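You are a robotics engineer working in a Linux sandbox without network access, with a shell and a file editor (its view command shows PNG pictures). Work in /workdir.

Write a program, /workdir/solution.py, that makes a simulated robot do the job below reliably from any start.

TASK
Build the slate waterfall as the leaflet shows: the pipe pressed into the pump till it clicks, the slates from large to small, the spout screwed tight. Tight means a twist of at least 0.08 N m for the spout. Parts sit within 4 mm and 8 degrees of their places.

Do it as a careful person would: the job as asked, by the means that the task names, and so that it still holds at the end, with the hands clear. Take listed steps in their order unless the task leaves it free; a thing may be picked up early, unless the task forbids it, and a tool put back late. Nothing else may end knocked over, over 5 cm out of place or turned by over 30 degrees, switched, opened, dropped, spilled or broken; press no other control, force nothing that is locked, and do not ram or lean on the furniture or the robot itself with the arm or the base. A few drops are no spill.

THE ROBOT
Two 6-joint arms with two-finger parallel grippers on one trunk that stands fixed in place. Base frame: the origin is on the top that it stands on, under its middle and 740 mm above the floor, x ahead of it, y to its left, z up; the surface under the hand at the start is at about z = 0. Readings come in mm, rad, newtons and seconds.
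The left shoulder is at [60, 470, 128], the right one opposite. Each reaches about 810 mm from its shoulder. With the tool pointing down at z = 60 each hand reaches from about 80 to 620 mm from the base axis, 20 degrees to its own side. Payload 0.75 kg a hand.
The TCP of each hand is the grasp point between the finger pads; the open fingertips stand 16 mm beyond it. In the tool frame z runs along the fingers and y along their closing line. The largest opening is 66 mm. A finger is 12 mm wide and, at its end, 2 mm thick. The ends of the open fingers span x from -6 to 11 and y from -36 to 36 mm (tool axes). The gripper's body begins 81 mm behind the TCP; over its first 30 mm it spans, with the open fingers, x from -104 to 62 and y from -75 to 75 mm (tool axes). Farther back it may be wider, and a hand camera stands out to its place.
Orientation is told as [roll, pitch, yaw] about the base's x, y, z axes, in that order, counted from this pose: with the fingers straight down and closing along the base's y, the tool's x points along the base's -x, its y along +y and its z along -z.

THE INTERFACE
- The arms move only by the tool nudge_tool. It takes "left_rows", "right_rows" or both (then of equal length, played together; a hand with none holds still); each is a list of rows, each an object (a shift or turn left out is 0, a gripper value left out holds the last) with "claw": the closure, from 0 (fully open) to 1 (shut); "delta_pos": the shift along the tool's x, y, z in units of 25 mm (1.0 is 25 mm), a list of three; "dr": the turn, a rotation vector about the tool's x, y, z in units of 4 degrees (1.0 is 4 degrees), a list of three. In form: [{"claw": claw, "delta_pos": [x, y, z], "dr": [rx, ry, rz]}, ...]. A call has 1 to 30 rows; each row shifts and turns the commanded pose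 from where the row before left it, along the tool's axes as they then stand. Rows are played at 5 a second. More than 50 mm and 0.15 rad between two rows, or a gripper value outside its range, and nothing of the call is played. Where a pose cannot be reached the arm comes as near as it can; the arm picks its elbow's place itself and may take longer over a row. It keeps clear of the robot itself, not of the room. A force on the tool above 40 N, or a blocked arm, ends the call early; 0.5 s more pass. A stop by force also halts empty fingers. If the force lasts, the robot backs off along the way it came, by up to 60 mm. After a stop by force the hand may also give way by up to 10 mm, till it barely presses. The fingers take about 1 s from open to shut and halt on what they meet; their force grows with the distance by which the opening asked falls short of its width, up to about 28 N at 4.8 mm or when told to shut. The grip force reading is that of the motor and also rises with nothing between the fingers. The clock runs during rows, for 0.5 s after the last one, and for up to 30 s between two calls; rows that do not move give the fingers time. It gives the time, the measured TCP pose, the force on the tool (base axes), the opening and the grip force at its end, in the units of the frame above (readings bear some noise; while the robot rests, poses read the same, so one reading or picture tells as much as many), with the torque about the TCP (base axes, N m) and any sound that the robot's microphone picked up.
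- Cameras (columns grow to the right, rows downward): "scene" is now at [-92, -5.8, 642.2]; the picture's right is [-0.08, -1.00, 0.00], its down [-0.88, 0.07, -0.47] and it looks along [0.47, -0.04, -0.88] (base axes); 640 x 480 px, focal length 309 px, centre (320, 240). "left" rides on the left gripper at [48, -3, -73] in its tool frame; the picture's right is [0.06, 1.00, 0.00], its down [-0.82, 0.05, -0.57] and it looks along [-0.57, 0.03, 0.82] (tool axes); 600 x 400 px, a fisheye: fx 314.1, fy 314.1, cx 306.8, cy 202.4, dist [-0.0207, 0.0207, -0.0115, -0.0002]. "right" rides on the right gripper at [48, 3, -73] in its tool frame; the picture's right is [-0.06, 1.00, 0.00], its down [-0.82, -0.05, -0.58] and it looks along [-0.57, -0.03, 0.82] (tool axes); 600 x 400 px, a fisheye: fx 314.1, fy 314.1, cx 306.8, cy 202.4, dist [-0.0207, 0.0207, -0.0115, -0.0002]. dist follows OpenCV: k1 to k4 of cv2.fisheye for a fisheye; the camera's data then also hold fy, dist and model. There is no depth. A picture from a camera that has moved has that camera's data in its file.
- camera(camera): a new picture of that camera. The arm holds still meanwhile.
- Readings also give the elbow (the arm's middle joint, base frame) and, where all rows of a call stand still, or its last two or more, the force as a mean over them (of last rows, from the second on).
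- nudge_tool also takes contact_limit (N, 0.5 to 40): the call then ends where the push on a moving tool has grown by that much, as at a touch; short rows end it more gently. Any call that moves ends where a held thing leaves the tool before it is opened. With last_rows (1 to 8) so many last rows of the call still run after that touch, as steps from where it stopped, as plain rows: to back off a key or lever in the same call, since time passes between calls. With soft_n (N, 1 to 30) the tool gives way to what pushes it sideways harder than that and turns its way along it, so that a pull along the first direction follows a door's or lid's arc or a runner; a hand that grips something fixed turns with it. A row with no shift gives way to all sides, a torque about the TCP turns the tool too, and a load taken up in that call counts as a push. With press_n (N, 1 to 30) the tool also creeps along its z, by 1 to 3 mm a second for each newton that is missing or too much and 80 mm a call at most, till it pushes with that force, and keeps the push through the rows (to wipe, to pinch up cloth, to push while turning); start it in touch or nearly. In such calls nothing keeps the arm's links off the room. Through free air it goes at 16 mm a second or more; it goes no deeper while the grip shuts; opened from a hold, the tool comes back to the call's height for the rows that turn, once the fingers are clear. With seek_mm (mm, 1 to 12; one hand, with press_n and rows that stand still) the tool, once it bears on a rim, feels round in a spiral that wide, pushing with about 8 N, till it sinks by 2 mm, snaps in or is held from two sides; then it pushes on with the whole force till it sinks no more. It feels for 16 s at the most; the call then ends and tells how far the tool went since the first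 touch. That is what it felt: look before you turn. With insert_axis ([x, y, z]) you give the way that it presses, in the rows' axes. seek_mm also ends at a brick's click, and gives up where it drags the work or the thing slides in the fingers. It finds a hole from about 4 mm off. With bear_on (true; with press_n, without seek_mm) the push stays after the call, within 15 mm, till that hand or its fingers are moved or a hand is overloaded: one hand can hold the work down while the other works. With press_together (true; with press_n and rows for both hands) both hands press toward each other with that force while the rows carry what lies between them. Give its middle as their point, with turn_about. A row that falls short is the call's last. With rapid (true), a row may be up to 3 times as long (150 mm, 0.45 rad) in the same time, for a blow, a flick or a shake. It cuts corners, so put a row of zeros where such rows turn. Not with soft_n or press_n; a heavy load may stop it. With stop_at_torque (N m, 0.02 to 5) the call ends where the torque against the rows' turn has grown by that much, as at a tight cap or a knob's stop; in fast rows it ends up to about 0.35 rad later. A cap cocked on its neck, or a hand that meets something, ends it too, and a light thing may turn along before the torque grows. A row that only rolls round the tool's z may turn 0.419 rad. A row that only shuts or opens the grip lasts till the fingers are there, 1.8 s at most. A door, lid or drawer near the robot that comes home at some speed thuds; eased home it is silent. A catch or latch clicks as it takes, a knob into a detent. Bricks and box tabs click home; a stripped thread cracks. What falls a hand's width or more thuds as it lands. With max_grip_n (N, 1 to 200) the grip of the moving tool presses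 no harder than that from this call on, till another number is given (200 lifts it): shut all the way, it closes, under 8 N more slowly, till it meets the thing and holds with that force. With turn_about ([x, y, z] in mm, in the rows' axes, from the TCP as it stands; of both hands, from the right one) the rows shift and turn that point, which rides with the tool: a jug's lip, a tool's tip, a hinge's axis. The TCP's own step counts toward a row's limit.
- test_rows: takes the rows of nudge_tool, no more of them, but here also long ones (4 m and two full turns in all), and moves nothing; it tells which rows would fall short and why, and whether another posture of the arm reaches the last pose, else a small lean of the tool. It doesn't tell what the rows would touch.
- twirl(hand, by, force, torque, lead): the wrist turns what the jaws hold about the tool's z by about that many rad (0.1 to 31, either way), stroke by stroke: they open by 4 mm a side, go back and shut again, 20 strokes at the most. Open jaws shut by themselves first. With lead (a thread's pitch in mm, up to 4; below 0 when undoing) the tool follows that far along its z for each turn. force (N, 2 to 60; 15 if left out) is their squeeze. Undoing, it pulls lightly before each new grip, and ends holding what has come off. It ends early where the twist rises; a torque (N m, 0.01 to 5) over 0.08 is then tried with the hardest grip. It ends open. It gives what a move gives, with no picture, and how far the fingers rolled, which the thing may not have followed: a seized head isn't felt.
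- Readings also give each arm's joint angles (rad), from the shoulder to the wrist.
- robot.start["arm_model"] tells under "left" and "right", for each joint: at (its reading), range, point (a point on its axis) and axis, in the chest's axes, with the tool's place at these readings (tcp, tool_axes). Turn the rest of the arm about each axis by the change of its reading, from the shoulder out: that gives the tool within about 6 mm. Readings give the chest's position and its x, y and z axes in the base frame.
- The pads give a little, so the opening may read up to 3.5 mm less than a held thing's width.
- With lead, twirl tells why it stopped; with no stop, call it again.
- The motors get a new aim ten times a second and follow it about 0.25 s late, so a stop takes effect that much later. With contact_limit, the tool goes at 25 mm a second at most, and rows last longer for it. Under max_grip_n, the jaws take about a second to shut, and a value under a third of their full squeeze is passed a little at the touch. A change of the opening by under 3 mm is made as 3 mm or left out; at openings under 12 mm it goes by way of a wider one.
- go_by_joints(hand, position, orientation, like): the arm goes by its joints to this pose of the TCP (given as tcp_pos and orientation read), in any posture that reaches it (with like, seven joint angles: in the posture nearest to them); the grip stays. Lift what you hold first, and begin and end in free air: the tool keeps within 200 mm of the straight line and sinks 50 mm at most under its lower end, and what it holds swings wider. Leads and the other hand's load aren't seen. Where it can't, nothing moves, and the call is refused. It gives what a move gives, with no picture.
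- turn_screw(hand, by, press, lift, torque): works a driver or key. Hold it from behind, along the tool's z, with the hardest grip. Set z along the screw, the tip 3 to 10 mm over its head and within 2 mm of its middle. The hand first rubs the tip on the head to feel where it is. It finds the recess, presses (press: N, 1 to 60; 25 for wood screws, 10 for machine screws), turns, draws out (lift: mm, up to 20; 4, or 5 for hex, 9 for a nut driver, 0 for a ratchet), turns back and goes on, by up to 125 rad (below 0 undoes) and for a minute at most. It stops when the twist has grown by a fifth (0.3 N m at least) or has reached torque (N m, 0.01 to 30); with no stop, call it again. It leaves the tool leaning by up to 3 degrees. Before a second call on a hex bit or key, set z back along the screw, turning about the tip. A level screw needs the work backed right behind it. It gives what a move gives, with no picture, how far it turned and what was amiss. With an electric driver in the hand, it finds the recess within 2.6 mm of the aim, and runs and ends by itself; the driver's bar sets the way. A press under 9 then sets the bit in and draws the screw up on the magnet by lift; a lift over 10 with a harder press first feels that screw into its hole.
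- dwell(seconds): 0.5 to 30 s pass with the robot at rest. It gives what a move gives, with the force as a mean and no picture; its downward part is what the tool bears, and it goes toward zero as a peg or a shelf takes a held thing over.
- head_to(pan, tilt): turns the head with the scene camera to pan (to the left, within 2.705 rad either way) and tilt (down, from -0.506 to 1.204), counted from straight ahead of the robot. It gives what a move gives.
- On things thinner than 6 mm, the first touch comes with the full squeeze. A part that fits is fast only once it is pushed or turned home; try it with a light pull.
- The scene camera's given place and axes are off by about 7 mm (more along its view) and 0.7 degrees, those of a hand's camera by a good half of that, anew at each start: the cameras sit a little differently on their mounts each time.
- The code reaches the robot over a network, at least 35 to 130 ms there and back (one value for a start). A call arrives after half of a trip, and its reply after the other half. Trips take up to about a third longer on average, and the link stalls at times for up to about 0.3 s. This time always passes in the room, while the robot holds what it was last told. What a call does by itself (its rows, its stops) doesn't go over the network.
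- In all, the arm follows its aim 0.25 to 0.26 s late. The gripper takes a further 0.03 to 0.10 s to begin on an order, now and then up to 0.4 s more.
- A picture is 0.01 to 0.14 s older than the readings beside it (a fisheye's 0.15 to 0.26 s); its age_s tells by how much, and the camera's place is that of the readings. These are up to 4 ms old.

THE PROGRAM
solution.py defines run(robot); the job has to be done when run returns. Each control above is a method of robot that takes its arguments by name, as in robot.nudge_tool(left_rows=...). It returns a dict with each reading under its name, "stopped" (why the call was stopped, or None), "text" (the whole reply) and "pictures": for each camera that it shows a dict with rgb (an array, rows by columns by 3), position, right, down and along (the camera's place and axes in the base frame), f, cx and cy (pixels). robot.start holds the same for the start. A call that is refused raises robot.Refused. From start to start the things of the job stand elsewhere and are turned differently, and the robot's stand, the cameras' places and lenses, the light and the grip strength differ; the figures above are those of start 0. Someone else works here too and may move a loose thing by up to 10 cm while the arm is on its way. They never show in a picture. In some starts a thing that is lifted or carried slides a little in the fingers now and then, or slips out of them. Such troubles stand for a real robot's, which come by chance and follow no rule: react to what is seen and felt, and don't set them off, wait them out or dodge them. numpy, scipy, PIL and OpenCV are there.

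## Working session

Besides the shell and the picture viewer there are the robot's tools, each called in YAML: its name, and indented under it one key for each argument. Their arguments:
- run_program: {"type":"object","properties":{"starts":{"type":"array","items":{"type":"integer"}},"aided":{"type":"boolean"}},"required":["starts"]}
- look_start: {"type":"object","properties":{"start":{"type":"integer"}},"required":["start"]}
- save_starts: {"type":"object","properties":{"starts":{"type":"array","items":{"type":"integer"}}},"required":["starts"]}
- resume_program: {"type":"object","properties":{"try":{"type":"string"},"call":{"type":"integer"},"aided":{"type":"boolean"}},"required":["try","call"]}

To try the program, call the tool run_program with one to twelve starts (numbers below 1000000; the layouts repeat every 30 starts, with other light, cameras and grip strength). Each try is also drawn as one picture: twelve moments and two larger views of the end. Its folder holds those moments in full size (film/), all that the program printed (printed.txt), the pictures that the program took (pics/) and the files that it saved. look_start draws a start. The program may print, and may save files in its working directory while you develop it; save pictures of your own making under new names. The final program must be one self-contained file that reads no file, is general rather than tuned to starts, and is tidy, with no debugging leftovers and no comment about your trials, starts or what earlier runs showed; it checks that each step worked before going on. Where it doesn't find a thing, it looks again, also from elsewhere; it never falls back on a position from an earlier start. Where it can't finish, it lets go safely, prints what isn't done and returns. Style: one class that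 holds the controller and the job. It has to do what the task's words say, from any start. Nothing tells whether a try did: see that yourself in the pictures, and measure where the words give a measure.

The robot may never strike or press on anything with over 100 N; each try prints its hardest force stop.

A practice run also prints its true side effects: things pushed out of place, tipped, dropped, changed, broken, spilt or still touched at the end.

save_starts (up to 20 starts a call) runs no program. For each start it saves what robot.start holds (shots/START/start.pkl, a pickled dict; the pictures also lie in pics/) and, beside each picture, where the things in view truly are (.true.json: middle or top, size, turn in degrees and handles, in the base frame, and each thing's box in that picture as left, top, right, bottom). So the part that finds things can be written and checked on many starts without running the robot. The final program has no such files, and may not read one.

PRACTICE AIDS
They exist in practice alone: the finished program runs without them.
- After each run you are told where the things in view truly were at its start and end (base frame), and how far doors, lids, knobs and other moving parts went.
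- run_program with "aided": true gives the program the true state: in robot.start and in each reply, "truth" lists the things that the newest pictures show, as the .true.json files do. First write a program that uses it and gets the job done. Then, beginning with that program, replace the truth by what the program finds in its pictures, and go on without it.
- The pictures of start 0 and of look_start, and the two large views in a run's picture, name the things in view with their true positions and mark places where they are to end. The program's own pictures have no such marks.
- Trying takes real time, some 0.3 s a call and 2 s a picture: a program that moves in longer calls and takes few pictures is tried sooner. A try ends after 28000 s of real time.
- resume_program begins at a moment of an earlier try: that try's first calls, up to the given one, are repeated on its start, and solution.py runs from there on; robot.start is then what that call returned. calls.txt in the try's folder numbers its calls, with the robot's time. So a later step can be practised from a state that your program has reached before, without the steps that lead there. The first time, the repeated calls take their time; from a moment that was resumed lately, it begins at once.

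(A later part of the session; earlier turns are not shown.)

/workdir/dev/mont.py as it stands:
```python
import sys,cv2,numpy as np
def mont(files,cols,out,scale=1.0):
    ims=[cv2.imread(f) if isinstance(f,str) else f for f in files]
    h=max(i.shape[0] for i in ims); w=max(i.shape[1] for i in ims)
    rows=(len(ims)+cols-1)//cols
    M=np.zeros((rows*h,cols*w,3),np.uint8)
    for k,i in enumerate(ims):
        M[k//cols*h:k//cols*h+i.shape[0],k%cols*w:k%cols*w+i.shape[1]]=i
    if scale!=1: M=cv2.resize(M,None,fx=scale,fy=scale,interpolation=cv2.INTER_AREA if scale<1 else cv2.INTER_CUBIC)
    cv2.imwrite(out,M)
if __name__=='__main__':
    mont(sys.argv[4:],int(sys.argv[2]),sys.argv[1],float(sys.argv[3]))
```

```bash
cd /workdir; sed -n 1096,1101p runs/042_start81/calls.txt; grep -E "insert|cup|lower" runs/042_start61/log.txt | sed -n 12,40p | cut -c1-220
```

```text
1096 1456.0 s nudge_tool
1097 1457.1 s dwell
1098 1457.1 s camera
1099 1461.0 s nudge_tool
1100 1462.6 s nudge_tool
1101 1463.3 s go_by_joints
 424 lower -> CONTACT 152:0.1,0.4,-0.0|-0 147:0.2,0.4,-0.2|0 142:0.0,0.3,-0.1|0 137:-0.1,0.2,0.6|-0 132:0.2,-0.5,0.0|0 127:0.4,-0.1,-0.1|-0 122:0.8,-0.5,-0.2|-0 .. 57:0.2,-0.3,0.3|1 52:0.0,-0.1,1.3|0 47:-0.3,-0.3,0.7|2 4
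 424 insert -> True rel (-0.3 0.1 -0.4 y-0.2 t0.4)
 444 install ======== cup
 491 confirm -> True right cup (502.8 -262.4 0.0 y0.0 t0.0) 1.86 #129 true plant cup [500.0, -269.0, 33.0] y146
 491 pick cup right lean 18 w 38 cost 3.7 from (502.8 -262.4 0.0 y45.0 t0.0) to (150.0 -25.0 0.0 y75.0 t0.0)
 499 fit#130 approach cup sup 0.74 seen 0.64 n83 moved [ 0.1 -0.   0.1] [0. 0. 0.]
 527 lower -> CONTACT 20:-0.6,0.0,-0.2|1 12:-0.3,0.5,-0.8|1 6:-0.4,-1.1,-1.1|2 2:-0.4,-2.8,-1.4|0 -1:0.3,-0.5,1.6|5 -4:0.6,1.7,4.3|8
 536 confirm -> True right cup (151.7 -23.5 0.0 y74.8 t0.0) 1.91 #137 true plant cup [149.0, -28.0, 33.0] y176
 553 confirm -> True left cup (154.2 -25.4 0.0 y74.8 t0.0) 1.68 #142 true plant cup [149.0, -28.0, 33.0] y176
 553 pick cup left lean 18 w 38 cost 2.6 from (154.2 -25.4 0.0 y-45.2 t0.0) to (265.2 221.6 30.0 y-44.6 t0.0)
 559 fit#143 approach cup sup 0.59 seen 0.59 n78 moved [ 0.3  1.  -0.1] [0. 0. 0.]
 586 lower -> 76:-0.3,-0.7,-0.8|2 70:-0.1,0.3,0.6|2 65:0.6,0.3,0.1|2 61:-0.3,0.9,-0.1|1 58:-0.6,1.5,-0.7|2
 592 lower -> CONTACT 40:0.1,-0.4,1.3|2 35:-0.1,-0.1,-0.4|2 31:0.9,0.5,1.9|13 28:1.0,0.1,4.7|20
 593 insert -> False rel (0.4 0.8 9.6 y-0.0 t0.5)
 603 lower -> 76:0.4,0.4,-0.2|2 70:-1.0,-0.2,0.6|3 65:-1.7,0.2,0.1|2 61:0.3,0.4,-0.2|2 58:-0.6,-0.7,-0.8|2
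 610 lower -> CONTACT 40:0.1,0.1,-0.3|2 35:-0.7,-0.8,-0.4|3 31:0.4,-1.3,2.1|10 28:0.5,-1.4,4.9|19
 611 insert -> False rel (1.1 -0.9 9.6 y-0.0 t0.6)
 620 lower -> 76:-0.5,0.9,0.2|1 70:-0.0,0.6,-0.9|2 65:-0.1,-0.3,-0.7|1 61:-0.4,-0.5,-0.9|1 58:-0.8,-0.0,-0.3|1
 627 lower -> CONTACT 40:-0.7,0.0,0.5|3 35:-0.6,-0.4,0.3|3 31:1.0,-0.4,2.0|8 28:0.9,-0.6,4.8|16
 628 insert -> False rel (0.7 0.2 9.9 y-0.0 t0.7)
 631 TROUBLE in place the cup doesn't go into its place
 649 lower -> CONTACT 20:-0.7,1.2,0.2|2 12:-0.3,-0.2,0.2|1 6:0.3,0.5,-0.2|2 2:0.4,0.4,-0.5|2 -1:0.1,-1.7,1.3|5 -4:0.1,-1.8,4.3|8
 653 install ======== cup
 669 confirm -> True right cup (172.3 -100.3 0.0 y-74.9 t0.0) 1.95 #171 true plant cup [170.0, -104.0, 33.0] y145
 697 confirm -> True left cup (176.2 -101.6 0.0 y-74.9 t0.0) 1.79 #180 true plant cup [170.0, -104.0, 33.0] y145
 697 pick cup left lean 24 w 38 cost 3.5 from (176.2 -101.6 0.0 y-44.9 t0.0) to (264.8 221.4 30.0 y-44.4 t0.0)
 703 fit#181 approach cup sup 0.56 seen 0.62 n81 moved [-1.2 -0.9  0. ] [0. 0. 0.]
 731 lower -> 76:-0.2,0.6,-0.3|2 70:-0.5,0.6,-1.0|2 65:0.1,0.6,-0.2|1 61:-0.5,0.3,0.5|2 58:-0.4,-0.9,-0.8|2
 736 lower -> CONTACT 40:-0.4,-0.8,-0.8|1 35:0.9,0.2,-0.2|3 31:1.2,-1.9,2.8|11
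```

```bash
cd /workdir; ls runs/043_start81/pics | grep png | tail -9; tail -12 runs/043_start81/calls.txt; cd dev; python3 - <<'EOF'
from lib import *
fs=sorted(glob.glob('/workdir/runs/043_start81/pics/*left.png'))[-7:]
ims=[cv2.resize(cv2.imread(f)[::-1,::-1][60:340,160:440],None,fx=1.5,fy=1.5) for f in [fs[0],fs[2],fs[4],fs[5],fs[6]]]
mont(ims,3,'/workdir/view/a.png')
EOF
```

```text
1166_left.png
1172_left.png
1191_left.png
1199_left.png
1207_left.png
1216_left.png
1224_left.png
1232_left.png
1239_left.png
1164 1598.4 s nudge_tool
1165 1599.3 s nudge_tool
1166 1600.5 s nudge_tool
1167 1601.5 s dwell
1168 1601.6 s camera
1169 1608.1 s nudge_tool
1170 1608.9 s nudge_tool
1171 1610.6 s nudge_tool
1172 1617.8 s nudge_tool
1173 1619.2 s nudge_tool
1174 1620.2 s dwell
1175 1620.3 s camera
```

View /workdir/view/a.png

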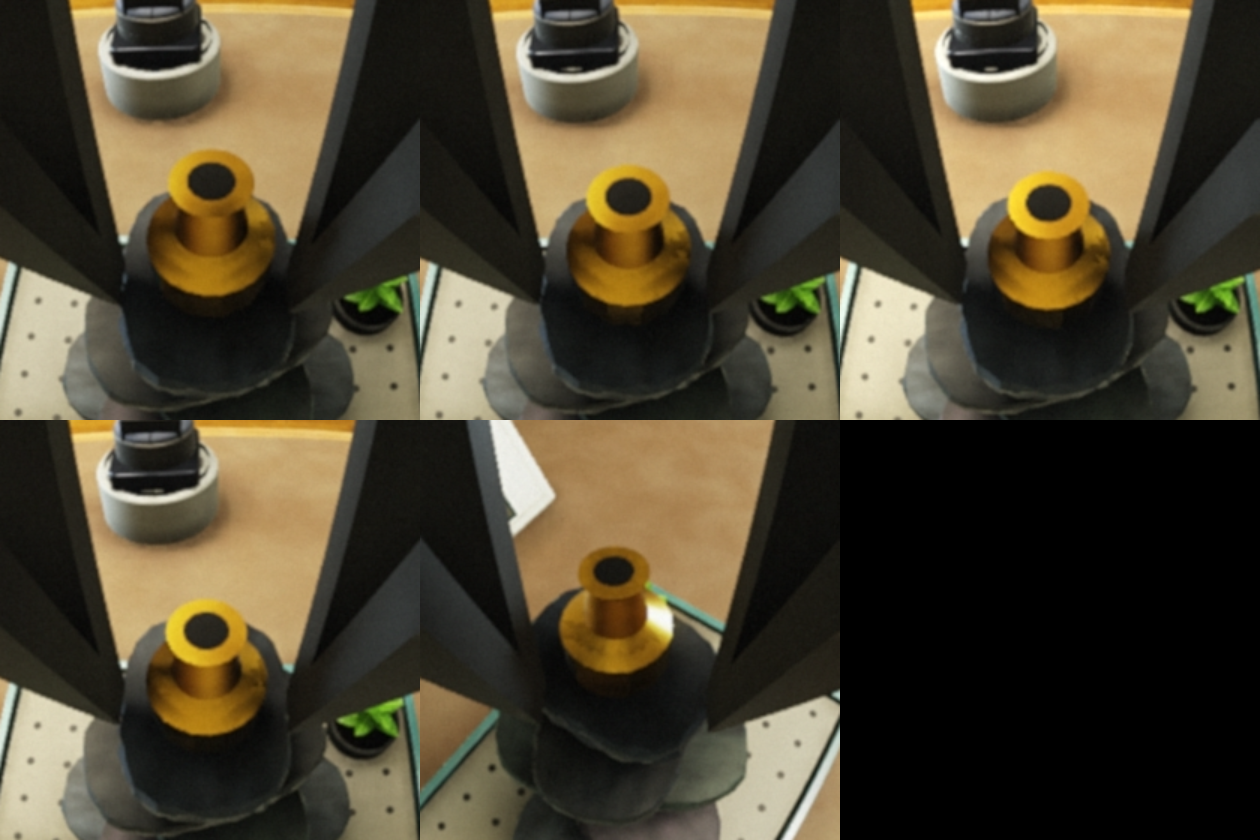

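```bash
cd /workdir; wc -l src/*.py; cat src/g_job.py | sed -n 1,420p
```

```text
  236 src/a_math.py
  211 src/b_edges.py
  140 src/c_parts.py
  110 src/d_find.py
   59 src/e_adjust.py
   97 src/f_space.py
  983 src/g_job.py
 1836 total


# ---------------------------------------------------------------- the job
# Trouble that a step can recover from is raised as a RuntimeError.

PARKED = {hand: backward(hand, make_pose((115, side * 665, 300), tool_axes(side * 1.3)))
          for hand, side in zip(HANDS, (1, -1))}
SCENE_PANS = (-0.4, 0.05, 0.5)
CLUTTER_HEIGHT = 70
TRAVEL_HEIGHT = 100
CALIBRATION_VIEWS = ((0, 60, 330), (0, 85, 300), (-60, 65, 300), (60, 65, 300), (0, 42, 280), (-115, 70, 280),
                     (115, 70, 280), (-85, 45, 260), (85, 45, 260), (30, 40, 380), (-30, 40, 380), (0, 70, 400),
                     (0, 35, 450), (-40, 50, 330), (40, 50, 330), (160, 65, 280))
TAP_OFFSETS = np.array([(0.5 * math.cos(2.4 * k), 0.35 * math.sin(2.4 * k), 0) for k in range(30)]) * np.sqrt(np.arange(30))[:, None]
SLIPS = [upright(x, 0, 8 + z) @ make_pose(rotation=turn(1, swing)) @ upright(0, 0, -8) for x, z, swing in (
    (0, 0, 0), (0, 5, 0), (0, -4, 0), (0, 0, 0.12), (0, 0, -0.12), (0, 0, 0.26), (0, 0, -0.26), (5, 0, 0), (-5, 0, 0))]
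SINKS = SLIPS[:3]
PAD = np.array([2.5, 0, 11])
PUSHES = (15, 20, 25, 30)
TWIRL_LEANS = np.radians([0, 1, 2, 3, 4, 6, 8, 10, 13])
TWIST = 0.12
PITCH = 1.5
ATTEMPTS = 7


class Builder:
    """Drives the two arms and builds the waterfall."""

    def __init__(self, robot):
        self.robot = robot
        self.random = np.random.default_rng(0)
        self.arms = {hand: Record(calibration=np.zeros(len(CALIBRATION_SPREAD)), sightings=[], held=None, parked=False)
                     for hand in HANDS}
        self.clicked = self.tight = False
        self.basin_lost = True
        self.note(robot.start)
        for hand, arm in self.arms.items():
            arm.aim = arm.q
            arm.mount = inverse(forward(hand, arm.q)) @ make_view(robot.start["pictures"][hand]).pose
        self.leaflets, self.stands, self.hints, self.refuted, self.loose, self.built = [], [], [], [], [], []
        self.basin = self.sighted_by = self.overview = self.plan = None
        self.setbacks, self.remarks = [], []

    # ------------------------------------------------------------ readings and moves

    def note(self, reply):
        self.clicked |= any(sound in str(reply.get("heard")) for sound in ("snap", "click"))
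        for hand, arm in self.arms.items():
            axes = Rotation.from_euler("xyz", reply[f"{hand}_orientation"]).as_matrix() @ TOOL_DOWN
            coarse = np.delete(reply[f"{hand}_joint angles"], 2) * JOINT_SIGN[hand]
            fine = backward(hand, make_pose(reply[f"{hand}_tcp_pos"], axes))
            arm.q = fine if fine is not None and np.abs(fine - coarse).max() < 0.01 else coarse
            arm.opening, arm.force = reply[f"{hand}_grip_width"], np.array(reply[f"{hand}_contact_force"])
        return reply

    def call(self, control, **arguments):
        """Uses one of the robot's controls and notes the readings that it gives."""
        try:
            return self.note(getattr(self.robot, control)(**arguments))
        except self.robot.Refused as refusal:
            raise RuntimeError(f"the robot refused {control}: {refusal}") from None

    def tool(self, hand):
        return make_pose(*true_tool(hand, self.arms[hand].q, self.arms[hand].calibration))

    def joints_for(self, hand, pose):
        """The motor readings that truly put the tool at this pose, or None if the arm can't take it."""
        calibration = self.arms[hand].calibration
        q = backward(hand, inverse(base_error(hand, calibration)) @ pose)
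        if q is None:
            return None
        q = q - joint_errors(q - calibration[:6], calibration)
        return q if self.allowed(q) else None

    @staticmethod
    def allowed(q):
        return bool(((q > JOINT_LOW + 0.05) & (q < JOINT_HIGH - 0.05)).all() and (q[..., 4] > 0.22).all())

    def play(self, hand, path):
        """Sends the arm through a list of joint vectors, one for each row; too long a step gets more rows."""
        arm = self.arms[hand]
        poses = [forward(hand, arm.aim)]
        for before, after in zip([arm.aim, *path], path):
            step = inverse(poses[-1]) @ forward(hand, after)
            count = int(max(norm(step[:3, 3]) / 42, norm(to_rotvec(step[:3, :3])) / 0.125)) + 1
            poses += [forward(hand, q) for q in np.linspace(before, after, count + 1)[1:]]
        rows = [{"delta_pos": (step[:3, 3] / 25).tolist(), "dr": (to_rotvec(step[:3, :3]) / math.radians(4)).tolist()}
                for step in (inverse(before) @ after for before, after in zip(poses, poses[1:]))]
        arm.parked = False
        for first in range(0, len(rows), 30):
            reply = self.call("nudge_tool", **{f"{hand}_rows": rows[first:first + 30]})
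            if reply["stopped"]:
                arm.aim = arm.q
                raise RuntimeError(f"the {hand} arm was stopped: {reply['stopped']}")
        arm.aim = path[-1]

    def sweep(self, hand, corners, pace=1.0):
        """Moves smoothly through joint vectors, straight from one to the next, and comes to rest."""
        corners = np.array([self.arms[hand].q, *corners])
        fine = np.vstack([corners[:1], *(np.linspace(a, b, 12)[1:] for a, b in zip(corners, corners[1:]))])
        tcp, axes = chain(hand, fine)[2:]
        effort = np.maximum(norm(np.diff(tcp, axis=0)) / 33, norm(to_rotvec(axes[1:] @ axes[:-1].transpose(0, 2, 1))) / 0.1)
        along = np.r_[0, np.cumsum(effort + 1e-6)] / pace
        speeds = np.minimum(1, 0.35 * np.arange(1, math.ceil(along[-1]) + 4))
        speeds = np.minimum(speeds, speeds[::-1])
        marks = np.r_[0, np.cumsum(speeds) / speeds.sum()] * along[-1]
        path = np.stack([np.interp(marks, along, joint) for joint in fine.T], 1)
        aims = path[1:] + lead(hand, path[1:], way_of(np.diff(path, axis=0)))
        self.play(hand, [*aims, aims[-1]])

    def rezero(self, hand):
        """Sets the commanded pose anew, since rows only tell steps from it."""
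        aim = self.arms[hand].aim
        pose = forward(hand, aim)
        orientation = Rotation.from_matrix(pose[:3, :3] @ TOOL_DOWN).as_euler("xyz")
        self.call("go_by_joints", hand=hand, position=pose[:3, 3].tolist(), orientation=orientation.tolist(),
                  like=np.insert(aim * JOINT_SIGN[hand], 2, 0).tolist())

    def set_opening(self, hand, opening, **options):
        row = {"claw": float(np.clip(1 - opening / FULL_OPENING, 0, 1))}
        self.call("nudge_tool", **{f"{hand}_rows": [row, row]}, **options)

    def slide(self, hand, pose, pace=0.7):
        """Moves the tool along a straight line."""
        start = self.tool(hand)
        swivel = to_rotvec(pose[:3, :3] @ start[:3, :3].T)
        count = int(norm(pose[:3, 3] - start[:3, 3]) // 15) + 1
        path = [self.joints_for(hand, make_pose(start[:3, 3] + share * (pose - start)[:3, 3],
                                                from_rotvec(share * swivel) @ start[:3, :3]))
                for share in np.arange(1, count + 1) / count]
        if any(q is None for q in path):
            raise RuntimeError(f"the {hand} arm can't reach along its line")
        self.sweep(hand, path, pace)

    def steer(self, hand, pose, point=(0, 0, 0), free=True):
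        """One small, exact step toward a pose; tells by how much `point` of the tool has missed its place.
        Unless it was held up, what each joint lacks trims its lead for further steps the same way."""
        arm, goal = self.arms[hand], self.joints_for(hand, pose)
        if goal is None:
            raise RuntimeError(f"the {hand} arm can't reach its goal")
        way = way_of(goal - arm.q)
        shares = np.array([1 + way, 1 - way]) / 2
        self.play(hand, [goal + lead(hand, goal, way) + (shares * arm.trim).sum(0)])
        miss = apply(self.tool(hand), point) - apply(pose, point)
        if free or miss[2] < 1.2:
            arm.trim += 0.35 * shares * np.clip(goal - arm.q, -0.008, 0.008)
        return miss

    def begin_steering(self, hand):
        self.rezero(hand)
        self.arms[hand].trim = np.zeros((2, 6))

    # ------------------------------------------------------------ free space

    def obstacles(self, without=()):
        things = [thing for thing in (*self.leaflets, *self.stands, *self.loose, *self.built)
                  if not any(thing is x for x in without)]
        return FIXTURES + [box for thing in things for box in boxes_of(thing, any(thing is x for x in self.loose))]

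    def clearance(self, hand, path, boxes, balls, floor=-100.0):
        """For each joint vector, how far the arm keeps from the boxes and above the floor."""
        path = np.atleast_2d(path)
        centres, radii = arm_balls(hand, path + joint_errors(path, self.arms[hand].calibration), balls)
        return np.minimum(gaps(centres, radii, boxes), centres[..., 2] - radii - floor).min(1)

    def balls(self, hand):
        arm = self.arms[hand]
        return np.vstack([hand_balls(arm.opening)] + ([balls_of(arm.held.kind, arm.held.pose)] if arm.held else []))

    def route(self, hand, goal):
        """Joint vectors to pass on the way to the goal, well clear of everything; None if there is no such way."""
        start, boxes, balls = self.arms[hand].q, self.obstacles(), self.balls(hand)
        ends = self.clearance(hand, [start, goal], boxes, balls, CLUTTER_HEIGHT)
        if ends[1] < 8:
            return None
        for attempt in range(80):
            middles = [start + (goal - start) * share for share in ([], [0.5], [0.15, 0.85])[min(attempt, 2 - attempt % 2)]]
            lift = self.random.uniform(0, 0.6) * np.array([0, -1, 0, 0, 0.6, 0])
            corners = np.array([start, *(q + lift + self.random.normal(size=6) * attempt / 250 for q in middles), goal])
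            if not self.allowed(corners[1:]):
                continue
            path = np.vstack([np.linspace(a, b, int(np.abs(b - a).max() / 0.05) + 3) for a, b in zip(corners, corners[1:])])
            along = np.r_[0, np.cumsum(norm(np.diff(chain(hand, path)[2], axis=0)))]
            needed = np.minimum(np.minimum(ends[0] - 3 + 0.15 * along, ends[1] - 3 + 0.15 * (along[-1] - along)), 28)
            if (self.clearance(hand, path, boxes, balls, CLUTTER_HEIGHT) >= needed).all():
                return corners[1:]
        return None

    def travel(self, hand, goal):
        """Takes the arm to these joint angles, the other one being parked. Tells whether there was a way."""
        if goal is None:
            return False
        corners = self.route(hand, goal)
        if corners is None:
            return False
        if goal is not PARKED[hand]:
            self.park(OTHER[hand])
        self.sweep(hand, corners, 0.85 if self.arms[hand].held else 1.0)
        if np.abs(self.arms[hand].q - goal).max() > 0.05:
            self.rezero(hand)
        return True

    def park(self, hand):
        if not self.arms[hand].parked:
            if not self.travel(hand, PARKED[hand]):
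                raise RuntimeError(f"the {hand} arm finds no way to its rest")
            self.arms[hand].parked = True

    # ------------------------------------------------------------ pictures

    def picture(self, hand):
        arm = self.arms[hand]
        self.call("dwell", seconds=0.5)
        view = make_view(self.robot.camera(camera=hand)["pictures"][hand])
        fine = backward(hand, view.pose @ inverse(arm.mount))
        arm.q = fine if fine is not None and np.abs(fine - arm.q).max() < 0.01 else arm.q
        view.hand, view.q, view.mount = hand, arm.q, arm.mount
        view.pose = true_mount(arm.mount, arm.calibration)
        for side in (1, -1):
            hide(view, (FINGER_CORNERS + (0, arm.opening / 2, 0)) * (1, side, 1), 3 if arm.sightings else 15)
        view.pose = self.tool(hand) @ view.pose
        hide_robot(view, self.arms)
        return view

    def look(self, hand, point, options):
        """A picture of a point from the first of the options (azimuth from the arm's own direction and
        elevation in degrees, distance) that the arm can take; None if it can take none."""
        arm = self.arms[hand]
        eye = true_mount(arm.mount, arm.calibration)[:3, 3]
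        outward = math.atan2(*(point - SHOULDER[hand])[1::-1])
        for azimuth, elevation, distance in options:
            heading, slope = outward + math.radians(azimuth), math.radians(elevation)
            axes = tool_axes(heading, math.radians(65) - slope)
            sight = turn(2, heading) @ (math.cos(slope), 0, -math.sin(slope))
            q = self.joints_for(hand, make_pose(point - distance * sight - axes @ eye, axes))
            if q is not None and self.clearance(hand, q, self.obstacles(), self.balls(hand), CLUTTER_HEIGHT)[0] > 22 \
                    and self.travel(hand, q):
                if arm.held is None and arm.opening < FULL_OPENING - 4:
                    self.set_opening(hand, FULL_OPENING)
                return self.picture(hand)
        return None

    def look_down(self, hand, point, distance):
        options = [(azimuth, elevation, distance + extra) for elevation in (70, 60, 80, 50, 42) for extra in (0, 50, 110)
                   for azimuth in (0, 50, -50, 100, -100, 150, -150)]
        return self.look(hand, point, options)

    def look_aslant(self, hand, point, distance, side):
        """A picture from one side, a little different each time."""
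        aside, higher = self.random.uniform(-1, 1, 2) * (7, 3)
        return self.look(hand, point, [(side * azimuth + aside, elevation + higher, distance + extra) for extra in (0, 40, 90)
                                       for elevation in (50, 42, 60, 35) for azimuth in (45, 65, 30, 90, 15, 120)])

    def screens(self, thing):
        return self.obstacles(without=[thing])[len(FIXTURES):]

    # ------------------------------------------------------------ finding things

    def survey(self):
        """Takes stock of the table with the scene camera."""
        for hand in HANDS:
            self.park(hand)
        views = []
        for pan in SCENE_PANS:
            self.call("head_to", pan=pan, tilt=1.0)
            self.call("dwell", seconds=0.5)
            views.append(make_view(self.robot.camera(camera="scene")["pictures"]["scene"]))
            hide_robot(views[-1], self.arms)
        self.overview = views[1]
        if not self.leaflets:
            for hint in sorted(gather(views, "leaflet", [(430, -1100), (620, 600)]), key=lambda hint: -hint.score):
                if hint.score > 0.3 and all(apart(hint, other) > 400 for other in self.leaflets):
                    self.leaflets.append(hint)
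        self.add_hints(views, [kind for kind in KIT if self.wanted(kind)])
        if self.basin_lost:
            self.locate_basin(max(gather(views, "basin"), key=lambda hint: hint.score, default=None))

    def locate_basin(self, hint):
        """Takes the best hint for the basin, at first or after it has been moved."""
        if hint and hint.score > 0.45:
            if self.basin is None:
                self.basin = Record(kind="basin", pose=hint.pose, step=None)
                self.built.append(self.basin)
            self.move_work(nearest_stance("basin", hint.pose, self.basin.pose))
            self.sort_hints()
        elif self.basin is None:
            raise RuntimeError("the basin wasn't found")
        self.basin_lost = False

    def lose_basin(self, trouble):
        self.basin_lost, self.sighted_by = True, None
        raise RuntimeError(trouble)

    def wanted(self, kind):
        return KIT[kind] - sum(thing.kind == kind for thing in self.built)

    def add_hints(self, views, kinds, corners=TABLE):
        for view in views:
            for leaflet in self.leaflets:
                hide(view, apply(leaflet.pose, LEAFLET_CORNERS), 1)
        for kind in kinds:
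            for hint in gather(views, kind, corners):
                if sum(old.kind == kind and apart(hint, old) < 20 for old in self.refuted) < 2:
                    self.hints.append(hint)
        self.sort_hints()

    def sort_hints(self):
        """Takes the best hints that don't contradict each other for the loose things."""
        self.loose = []
        for hint in sorted(self.hints, key=lambda hint: -hint.score):
            if hint.score > 0.45 and sum(thing.kind == hint.kind for thing in self.loose) < self.wanted(hint.kind) \
                    and not any(overlap(hint, thing) for thing in self.loose + self.built):
                self.loose.append(hint)

    def forget(self, thing, kinds=KIT):
        self.hints = [hint for hint in self.hints if hint.kind not in kinds or apart(hint, thing) > 20]
        self.sort_hints()

    def nearer_hand(self, point):
        return min(HANDS, key=lambda hand: norm(point[:2] - SHOULDER[hand][:2]))

    def find(self, kind):
        """A loose thing of this kind, confirmed from close by. Looks again, and from elsewhere, as needed."""
        searches = self.searches(kind)
        while True:
            things = [thing for thing in self.loose if thing.kind == kind]
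            if things:
                thing = max(things, key=lambda thing: thing.score)
                if self.confirm(self.nearer_hand(thing.pose[:3, 3]), thing):
                    return thing
            elif not next(searches, False):
                raise RuntimeError(f"no {kind} was found")

    def searches(self, kind):
        """Each turn of this generator looks for hints in one more way."""
        self.survey()
        yield True
        beyond = self.basin.pose[:2, 3] * (1, 1.2) + (130, 0)
        for x, y in [beyond, (130, 660), (230, 470), (230, -470), (380, 620), (400, 330), (150, 220), (150, -220),
                     (400, -250), (600, -250), (400, 0), (600, 330), (420, -500), (100, 0), (130, -640)]:
            point = np.array([min(x, 560), y, 0.0])
            self.calibrate(self.nearer_hand(point))
            view = self.look_down(self.nearer_hand(point), point, 290)
            if view:
                self.add_hints([view], [kind], np.clip([point[:2] - 220, point[:2] + 220], *TABLE))
                yield True

    def confirm(self, hand, thing):
        """Looks at a thing from close by and corrects its pose. If it isn't there, what is there is noted instead."""
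        self.calibrate(hand)
        shape = SHAPES[thing.kind]
        point, distance = apply(thing.pose, 0.6 * shape.size[2] * UP), 180 + 0.5 * max(shape.size)
        view = self.look_aslant(hand, point, distance, self.random.choice((1, -1))) if thing.kind in ("pipe", "cup") else None
        view = view or self.look_down(hand, point, distance)
        if view is None:
            raise RuntimeError(f"the {hand} hand can't get a view of the {thing.kind}")
        if self.recognise(view, thing, 22, 88):
            thing.view = view
            for other in self.loose:
                if other is not thing and apart(other, thing) < 220:
                    self.recognise(view, other, 16, 12)
            return True
        self.refuted.append(thing)
        self.forget(thing, [thing.kind])
        self.add_hints([view], [kind for kind in KIT if self.wanted(kind)],
                       np.clip([thing.pose[:2, 3] - 140, thing.pose[:2, 3] + 140], *TABLE))
        return False

    def recognise(self, view, thing, reach, swivel):
        """Corrects a thing's pose if the view shows it within `reach` mm and `swivel` degrees of that pose."""
        shape = SHAPES[thing.kind]
        alike = likeness(beside_table(view), shape)
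        turns = (0,) if shape.round else np.radians(np.arange(-swivel, swivel + 1, 4))
        pose = search(view, shape, thing.pose, reach, turns, alike=alike)
        result = fit([view], shape, pose, slide_spread(shape), screens=self.screens(thing))
        score = rate(view, thing.kind, result, alike)
        if score > 0.5:
            thing.pose, thing.score = result.pose, 1 + score
        return score > 0.5

    # ------------------------------------------------------------ calibration and the work in progress

    def sight_basin(self, view, pose, reach):
        """The best fit of the basin near this pose, in a view whose own pose is in doubt."""
        shape, results = SHAPES["basin"], []
        for share in (-0.045, -0.015, 0.015, 0.045):
            start = shifted(pose, share * (pose[:3, 3] - view.pose[:3, 3]))
            start = search(view, shape, start, reach, np.radians(np.arange(-6, 7, 2)), True)
            results.append(fit([view], shape, start, [30, 30, 15, 0.05, 0.05, 0.1], (6, 4, 3, 2, 2), self.screens(self.basin)))
        return max(results, key=lambda result: result.support)

    def repose(self, view):
        """Gives a hand's view the pose that follows from the calibration as it now stands."""
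        arm = self.arms[view.hand]
        view.pose = make_pose(*true_tool(view.hand, view.q, arm.calibration)) @ true_mount(arm.mount, arm.calibration)

    def calibrate(self, hand):
        """Finds the errors of an arm's joints and of its camera's mount from views of the basin, once."""
        arm = self.arms[hand]
        if arm.sightings:
            return
        site, views, sightings = make_site(self.basin.pose, 1.5 if self.sighted_by else 15), [], []
        arm.calibration[:] = 0
        for option in CALIBRATION_VIEWS:
            view = self.look(hand, apply(upright(*site.place), 30 * UP), [option]) if len(views) < 9 else None
            result = view and self.sight_basin(view, upright(*site.place), 30 if len(views) > 1 else 60)
            if result and result.support > 0.62 and result.seen > 0.4:
                views.append(view)
                sightings.append(make_sighting(result.matches[0], site))
                adjust(sightings, arm.calibration)
        for index, view in enumerate(views):
            self.repose(view)
            result = fit([view], SHAPES["basin"], upright(*site.place), [5, 5, 5, 0.02, 0.02, 0.02], (4, 3, 2, 2), self.screens(self.basin))
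            if result.support > 0.62:
                sightings[index] = make_sighting(result.matches[0], site)
        while len(sightings) >= 6:
            errors = adjust(sightings, arm.calibration)
            if max(errors) < 0.7:
                arm.sightings = sightings
                if self.sighted_by is None:
```

```bash
cd /workdir; cat src/g_job.py | sed -n 420,720p
```

```text
                if self.sighted_by is None:
                    self.move_work(upright(*site.place))
                return
            del sightings[np.argmax(errors)]
        arm.calibration[:] = 0
        self.lose_basin(f"the {hand} hand's views of the basin don't agree")

    def move_work(self, pose):
        """Gives the basin a new pose, and all that is built in it."""
        change = pose @ inverse(self.basin.pose)
        for thing in self.built:
            thing.pose = pose if thing is self.basin else change @ thing.pose

    def part(self, kind):
        return next((thing for thing in self.built if thing.kind == kind), None)

    def inspect(self, hand):
        """Two views of the work from different sides. They update the basin, the calibration and the pipe."""
        self.calibrate(hand)
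        arm, shape, pipe = self.arms[hand], SHAPES["basin"], self.part("pipe")
        point, distance = (apply(self.basin.pose, 130 * UP), 215) if pipe else (apply(self.basin.pose, 35 * UP), 210)
        views = []
        for side in (1, -1):
            view = self.look_aslant(hand, point, distance, side)
            if view is None:
                raise RuntimeError(f"the {hand} hand can't get a view of the basin")
            views.append(view)
        pose = search(views[0], shape, self.basin.pose, 12, np.radians([-2, -1, 0, 1, 2]))
        self.move_work(fit(views, shape, pose, slide_spread(shape), screens=self.screens(self.basin)).pose)
        site = make_site(self.basin.pose)
        results = [fit([view], shape, self.basin.pose, [2, 2, 2, 0.01, 0.01, 0.01], screens=self.screens(self.basin))
                   for view in views]
        if min(result.support for result in results) < 0.55:
            self.lose_basin("the basin isn't where it was")
        arm.sightings += [make_sighting(result.matches[0], site) for result in results]
        adjust(arm.sightings, arm.calibration)
        self.move_work(upright(*site.place))
        for view in views:
            self.repose(view)
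        self.sighted_by = hand
        for thing in self.built[1:]:
            if thing is self.built[-1] or thing.kind in ("pipe", "deck") or thing.kind == "pump" and not pipe:
                self.measure(views, thing)

    def measure(self, views, thing):
        """Fits a built part, starting from its place, and notes whether it is seen there."""
        shape = SHAPES.get(f"built {thing.kind}", SHAPES[thing.kind])
        goal = nearest_stance(thing.kind, self.goal(thing.step), thing.pose)
        spread = [0.7, 0.7, 0.7, 0.03, 0.03, 0] if thing.kind == "pipe" else [2, 2, 2, 0.02, 0.02, 0 if shape.round else 0.08]
        starts = [goal, shifted(goal, (thing.step.rest - goal[2, 3]) * UP)] if thing.kind == "spout" else [goal]
        result = max((fit(views, shape, start, spread, (6, 4, 3, 2, 2), self.screens(thing)) for start in starts),
                     key=lambda result: result.support)
        thing.seen, thing.view = result.support > 0.45, views[0]
        thing.pose = result.pose if thing.seen else starts[-1]

    # ------------------------------------------------------------ choosing a grip

    def access(self, hand, kind, pose, grip, top, boxes, carried=True):
        """The cost of coming straight down from height `top` to a part at `pose`; infinite if that can't be done."""
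        tool = pose @ grip.pose
        path = [self.joints_for(hand, shifted(tool, rise * UP)) for rise in np.linspace(-3, top - pose[2, 3], 4)]
        if any(q is None for q in path):
            return math.inf
        path = np.array(path)
        balls = hand_balls(grip.opening)
        gap = self.clearance(hand, path, boxes, balls).min()
        above = self.clearance(hand, path[-1], boxes, np.vstack([balls, balls_of(kind, inverse(grip.pose))]) if carried else balls)
        if gap < 2 or above[0] < 12:
            return math.inf
        strain = max(0, 0.9 - path[:, 2].min()) * 3 + max(0, 0.55 - path[:, 4].min()) * 4 + abs(path[0, 5]) * 0.15
        return 8 / gap + strain + abs(path[0, 3]) * 0.3

    def best_pick(self, hand, thing, grip):
        """The cheapest (cost, stance) for taking a loose thing with this grip."""
        boxes = self.obstacles(without=[thing])
        return min(((self.access(hand, thing.kind, pose, grip, TRAVEL_HEIGHT, boxes) + self.crowding(thing, pose, grip), pose)
                    for pose in stances(thing.kind, thing.pose)), key=lambda option: option[0])

    def crowding(self, thing, pose, grip):
        """A cost for things of any kind that show where the fingers would come down."""
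        view = getattr(thing, "view", None)
        if view is None or HOLDS[thing.kind].tip > 60 or thing.kind == "deck":
            return 0.0
        if not hasattr(view, "clutter"):
            view.clutter = clutter(view)
        spots = np.array([(x, side * (grip.opening / 2 + y), 10) for x in (-8, 2, 12) for y in (0, 6, 12) for side in (1, -1)])
        return 10 * sample(view.clutter, pixels(view, apply(pose @ grip.pose, spots) * (1, 1, 0) + 5 * UP)).mean()

    def best_place(self, hand, step, grip, pose=None, top=None):
        """The cheapest (cost, stance) for setting a part in its place with this grip, or for gripping it at `pose`."""
        beside = ("basin", "cup") if step.kind in ("pipe", "spout") else ("basin", "cup", "pipe")
        boxes = self.obstacles(without=[thing for thing in self.built if thing.kind not in beside or thing.step is step])
        carried, top = pose is None, top or self.hover_height(step)
        pose = shifted(self.goal(step), (step.rest - step.place[2, 3]) * UP) if carried else pose
        return min(((self.access(hand, step.kind, stance, grip, top, boxes, carried), stance)
                    for stance in stances(step.kind, pose)), key=lambda option: option[0])

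    @staticmethod
    def hover_height(step):
        return PIPE_TOP + 25 if step.guide == "pipe" else TRAVEL_HEIGHT + 20 * (step.kind == "cup")

    def goal(self, step):
        """Where a part is to end: over the middle of its guide, and turned with the basin."""
        base = self.part("deck").pose if step.guide == "deck" else self.basin.pose
        goal = upright(*base[:2, 3], 0, yaw_of(base)) @ step.place
        if step.guide == "pump":
            pump = self.part("pump").pose
            goal = upright(*apply(pump, 34 * UP)[:2], goal[2, 3], yaw_of(pump))
        return self.on_pipe(goal) if step.guide == "pipe" else goal

    def on_pipe(self, pose):
        """The pose, shifted sideways onto the pipe's axis."""
        pipe = self.part("pipe").pose
        along = np.clip((pose[2, 3] + 5 - pipe[2, 3]) / pipe[2, 2], 0, 158)
        return make_pose(np.r_[apply(pipe, along * UP)[:2], pose[2, 3]], pose[:3, :3])

    def cheapest(self, hold, pick, place=lambda hand, grip: (0, None)):
        """The best hand and grip, given what the pick and the placing cost with each; None if none will do.
        Hands and leans that have had trouble in this step count as dearer."""
        best = None
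        for hand, heading, lean in itertools.product(HANDS, HOLDS[hold].widths, HOLDS[hold].leans):
            grip = make_grip(hold, heading, lean)
            bias = abs(lean - HOLDS[hold].leans[0]) / 40 + 0.3 * (hand != self.sighted_by)
            bias += sum(0.4 + 0.6 * (plan.grip.lean == lean) for plan in self.setbacks if plan and plan.hand == hand)
            pick_cost, start = pick(hand, grip)
            if pick_cost + bias < (best.cost if best else math.inf):
                place_cost, end = place(hand, grip)
                if pick_cost + place_cost + bias < (best.cost if best else math.inf):
                    best = Record(cost=pick_cost + place_cost + bias, hand=hand, grip=grip, start=start, end=end)
        return best

    def plan_direct(self, thing, step):
        return self.cheapest(thing.kind, lambda hand, grip: self.best_pick(hand, thing, grip),
                             lambda hand, grip: self.best_place(hand, step, grip))

    def free_spots(self, thing):
        """Places on the table that are clear of everything and near to both arms, the best first."""
        shape, boxes = SHAPES[thing.kind], self.obstacles(without=[thing])
        radius = math.hypot(*shape.size[:2]) / 2
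        spots = table_grid(25, [(75, -325), (450, 326)])
        room = gaps(spots + 12 * UP, radius, boxes + [make_box(self.basin.pose, SHAPES["basin"].size)])
        reach = np.max([norm(spots[:, :2] - SHOULDER[hand][:2]) for hand in HANDS], axis=0)
        strewn = sample(blur(clutter(self.overview), 0.25 * radius + 3), pixels(self.overview, spots))
        merit = np.where(room > 20, np.minimum(room, 70) - 0.3 * reach - 150 * strewn, -math.inf)
        for _ in range(8):
            if merit.max() > -math.inf:
                spot = spots[merit.argmax()]
                merit[norm(spots - spot) < 70] = -math.inf
                yield [Record(kind=thing.kind, pose=upright(*spot, yaw))
                       for yaw in ((0,) if shape.round else np.radians([0, 45, 90, 135]))]

    def plan_relay(self, thing, step):
        """A move to a free spot on the table from which the thing can be taken to its place."""
        best = None
        for spot in self.free_spots(thing) if thing.kind != "pipe" else ():
            for there in spot:
                first = self.cheapest(thing.kind, lambda hand, grip: self.best_pick(hand, thing, grip),
                                      lambda hand, grip: self.best_pick(hand, there, grip))
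                second = first and self.plan_direct(there, step)
                if second and (best is None or first.cost + second.cost < best.cost):
                    best, best.cost = first, first.cost + second.cost
            if best and best.cost < 6:
                break
        return best

    # ------------------------------------------------------------ taking hold

    def approach(self, thing, plan, top):
        """Brings the open fingers down round a thing, from where it would hang at height `top`. Returns its stance."""
        hand, grip, shape = plan.hand, plan.grip, SHAPES[thing.kind]
        self.plan, stance = plan, inverse(thing.pose) @ plan.start
        if not self.travel(hand, self.joints_for(hand, shifted(plan.start @ grip.pose, (top - plan.start[2, 3]) * UP))):
            raise RuntimeError(f"the {hand} arm finds no way to the {thing.kind}")
        self.slide(hand, shifted(plan.start @ grip.pose, 52 * UP))
        self.begin_steering(hand)
        wobble = 0.02 * (thing.kind == "pipe")
        spread = [3, 3, 1.5, wobble, wobble, 0 if shape.round else 0.05]
        result = fit([thing.view, self.picture(hand)], shape, thing.pose, spread, (6, 4, 3, 2, 2), self.screens(thing))
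        if result.matches[1].agree.sum() < 0.35 * len(result.matches[1].agree):
            raise RuntimeError(f"the {thing.kind} isn't where it was")
        thing.pose = result.pose
        self.set_opening(hand, grip.opening)
        for rise in (40, 30, 22, 15, 9, 4, 0):
            miss = self.steer(hand, shifted(thing.pose @ stance @ grip.pose, rise * UP), PAD)
            if miss[2] > 4 and self.arms[hand].force[2] > 7:
                raise RuntimeError(f"the fingers met something on their way to the {thing.kind}")
        return thing.pose @ stance

    def shut(self, hand, grip, kind):
        self.set_opening(hand, 0, max_grip_n=grip.squeeze)
        self.call("dwell", seconds=0.7)
        if not grip.width - 7 < self.arms[hand].opening < grip.width + 4:
            raise RuntimeError(f"the fingers didn't get the {kind}")

    def pick(self, thing, plan, top=TRAVEL_HEIGHT):
        """Takes a thing and lifts it to height `top`."""
        hand, arm = plan.hand, self.arms[plan.hand]
        stance = self.approach(thing, plan, max(top, thing.pose[2, 3] + 52))
        self.shut(hand, plan.grip, thing.kind)
        arm.held = Record(kind=thing.kind, pose=inverse(self.tool(hand)) @ stance, width=arm.opening, grip=plan.grip,
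                          support=None)
        arm.held.pose[1, 3] = 0
        if thing.kind == "pipe":
            self.clicked = False
            self.stands = [Record(kind="stand", pose=upright(*stance[:2, 3], 0, yaw_of(stance)))]
        self.built = [other for other in self.built if other is not thing]
        self.forget(thing)
        self.rise(hand, top - thing.pose[2, 3])
        self.check_hold(hand)

    def plan_regrip(self, thing, hold, top, **placing):
        """A plan for gripping a part that is built in, with a hand that has inspected it."""
        def pick(hand, grip):
            return self.best_place(hand, thing.step, grip, thing.pose, top)

        plan = self.cheapest(hold, pick, **placing)
        if plan is None:
            raise RuntimeError(f"no hand can reach the {thing.kind} in its place")
        if plan.hand != self.sighted_by:
            self.inspect(plan.hand)
            plan.start = nearest_stance(thing.kind, thing.pose, plan.start)
        return plan

    def check_hold(self, hand, slips=SLIPS):
        """Sees that the part is still in the fingers, and how it lies there: it may have slid, or swung between them."""
        arm = self.arms[hand]
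        held, shape = arm.held, SHAPES.get(f"held {arm.held.kind}", SHAPES[arm.held.kind])
        view = self.picture(hand)
        if arm.opening < held.width - 5:
            raise RuntimeError(f"the {held.kind} has slipped out of the fingers")
        tool, screens = self.tool(hand), self.screens(None)

        def fitted(pose, looseness=1.0, reaches=(10, 7, 5, 3, 2, 2)):
            spread = np.array([0.2 if held.kind == "pipe" else 2, 2, 2, 0.05, 0.05, 0 if shape.round else 0.05]) * looseness
            return fit([view], shape, tool @ pose, spread, reaches, screens)

        best = fitted(held.pose) if held.support is None else fitted(held.pose, 0.03, (2, 2))
        usual = held.support or 0.75
        for slip in slips if best.support < usual - 0.15 else ():
            result = fitted(slip @ held.pose)
            if result.support > max(best.support + 0.08, usual - 0.15) and result.seen > 0.6 * best.seen:
                best = result
        if best.support > usual - 0.2:
            held.pose, held.support = inverse(tool) @ best.pose, min(best.support, 0.9)
        return view

    def held_pose(self, hand):
        return self.tool(hand) @ self.arms[hand].held.pose

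    def rise(self, hand, height):
        self.slide(hand, shifted(self.tool(hand), height * UP))

    def let_go(self, hand, top):
        """Opens the fingers a little and draws the hand straight up, till it is as if the part hung at `top`."""
        arm, height = self.arms[hand], self.held_pose(hand)[2, 3]
        self.set_opening(hand, arm.held.width + 16)
        arm.held = None
        self.rise(hand, top - height)

    # ------------------------------------------------------------ setting down

    def carry(self, hand, pose):
        arm = self.arms[hand]
        if not self.travel(hand, self.joints_for(hand, pose @ inverse(arm.held.pose))):
            raise RuntimeError(f"the {hand} arm finds no way with the {arm.held.kind}")
        self.begin_steering(hand)
        return self.check_hold(hand)

    def check_guide(self, hand, view, guide):
        """Sees that the basin is still there, and corrects the pose of what the held part is to go on or into,
        if enough of them shows past that part."""
        held = boxes_of(Record(kind=self.arms[hand].held.kind, pose=self.held_pose(hand)))
        for thing in self.basin, guide:
            shape = SHAPES[thing.kind]
            spread = [1, 1, 0.5, 0, 0, 0 if shape.round else 0.01]
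            result = fit([view], shape, thing.pose, spread, (6, 4, 3, 2, 2), self.screens(thing) + held)
            if len(result.matches[0].agree) > 60 and result.support < 0.15 and thing is self.basin:
                self.lose_basin("the basin has been moved")
            if len(result.matches[0].agree) > 25 and result.support > 0.55 and thing is guide:
                guide.pose = result.pose

    def steer_held(self, hand, pose, free=True):
        held = self.arms[hand].held
        return self.steer(hand, pose @ inverse(held.pose), held.pose[:3, 3], free)

    def lower(self, hand, course, heights):
        """Lowers the held part through these heights along `course`, which gives its pose at each.
        Tells whether it has come to bear on something."""
        arm, least = self.arms[hand], math.inf
        for height in heights:
            least = min(least + 0.5, arm.force[2])
            behind = self.steer_held(hand, course(height))[2]
            if behind > (2.2 if arm.force[2] > least + 5 else 3.6):
                return True
        return False

    def enter(self, hand, course, step):
        """Taps the held part lightly on its guide's opening, a little aside each time, till it sinks in."""
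        ledge = step.entry
        for offset in TAP_OFFSETS @ turn(2, yaw_of(self.tool(hand))).T:
            for rise in (5, 2):
```

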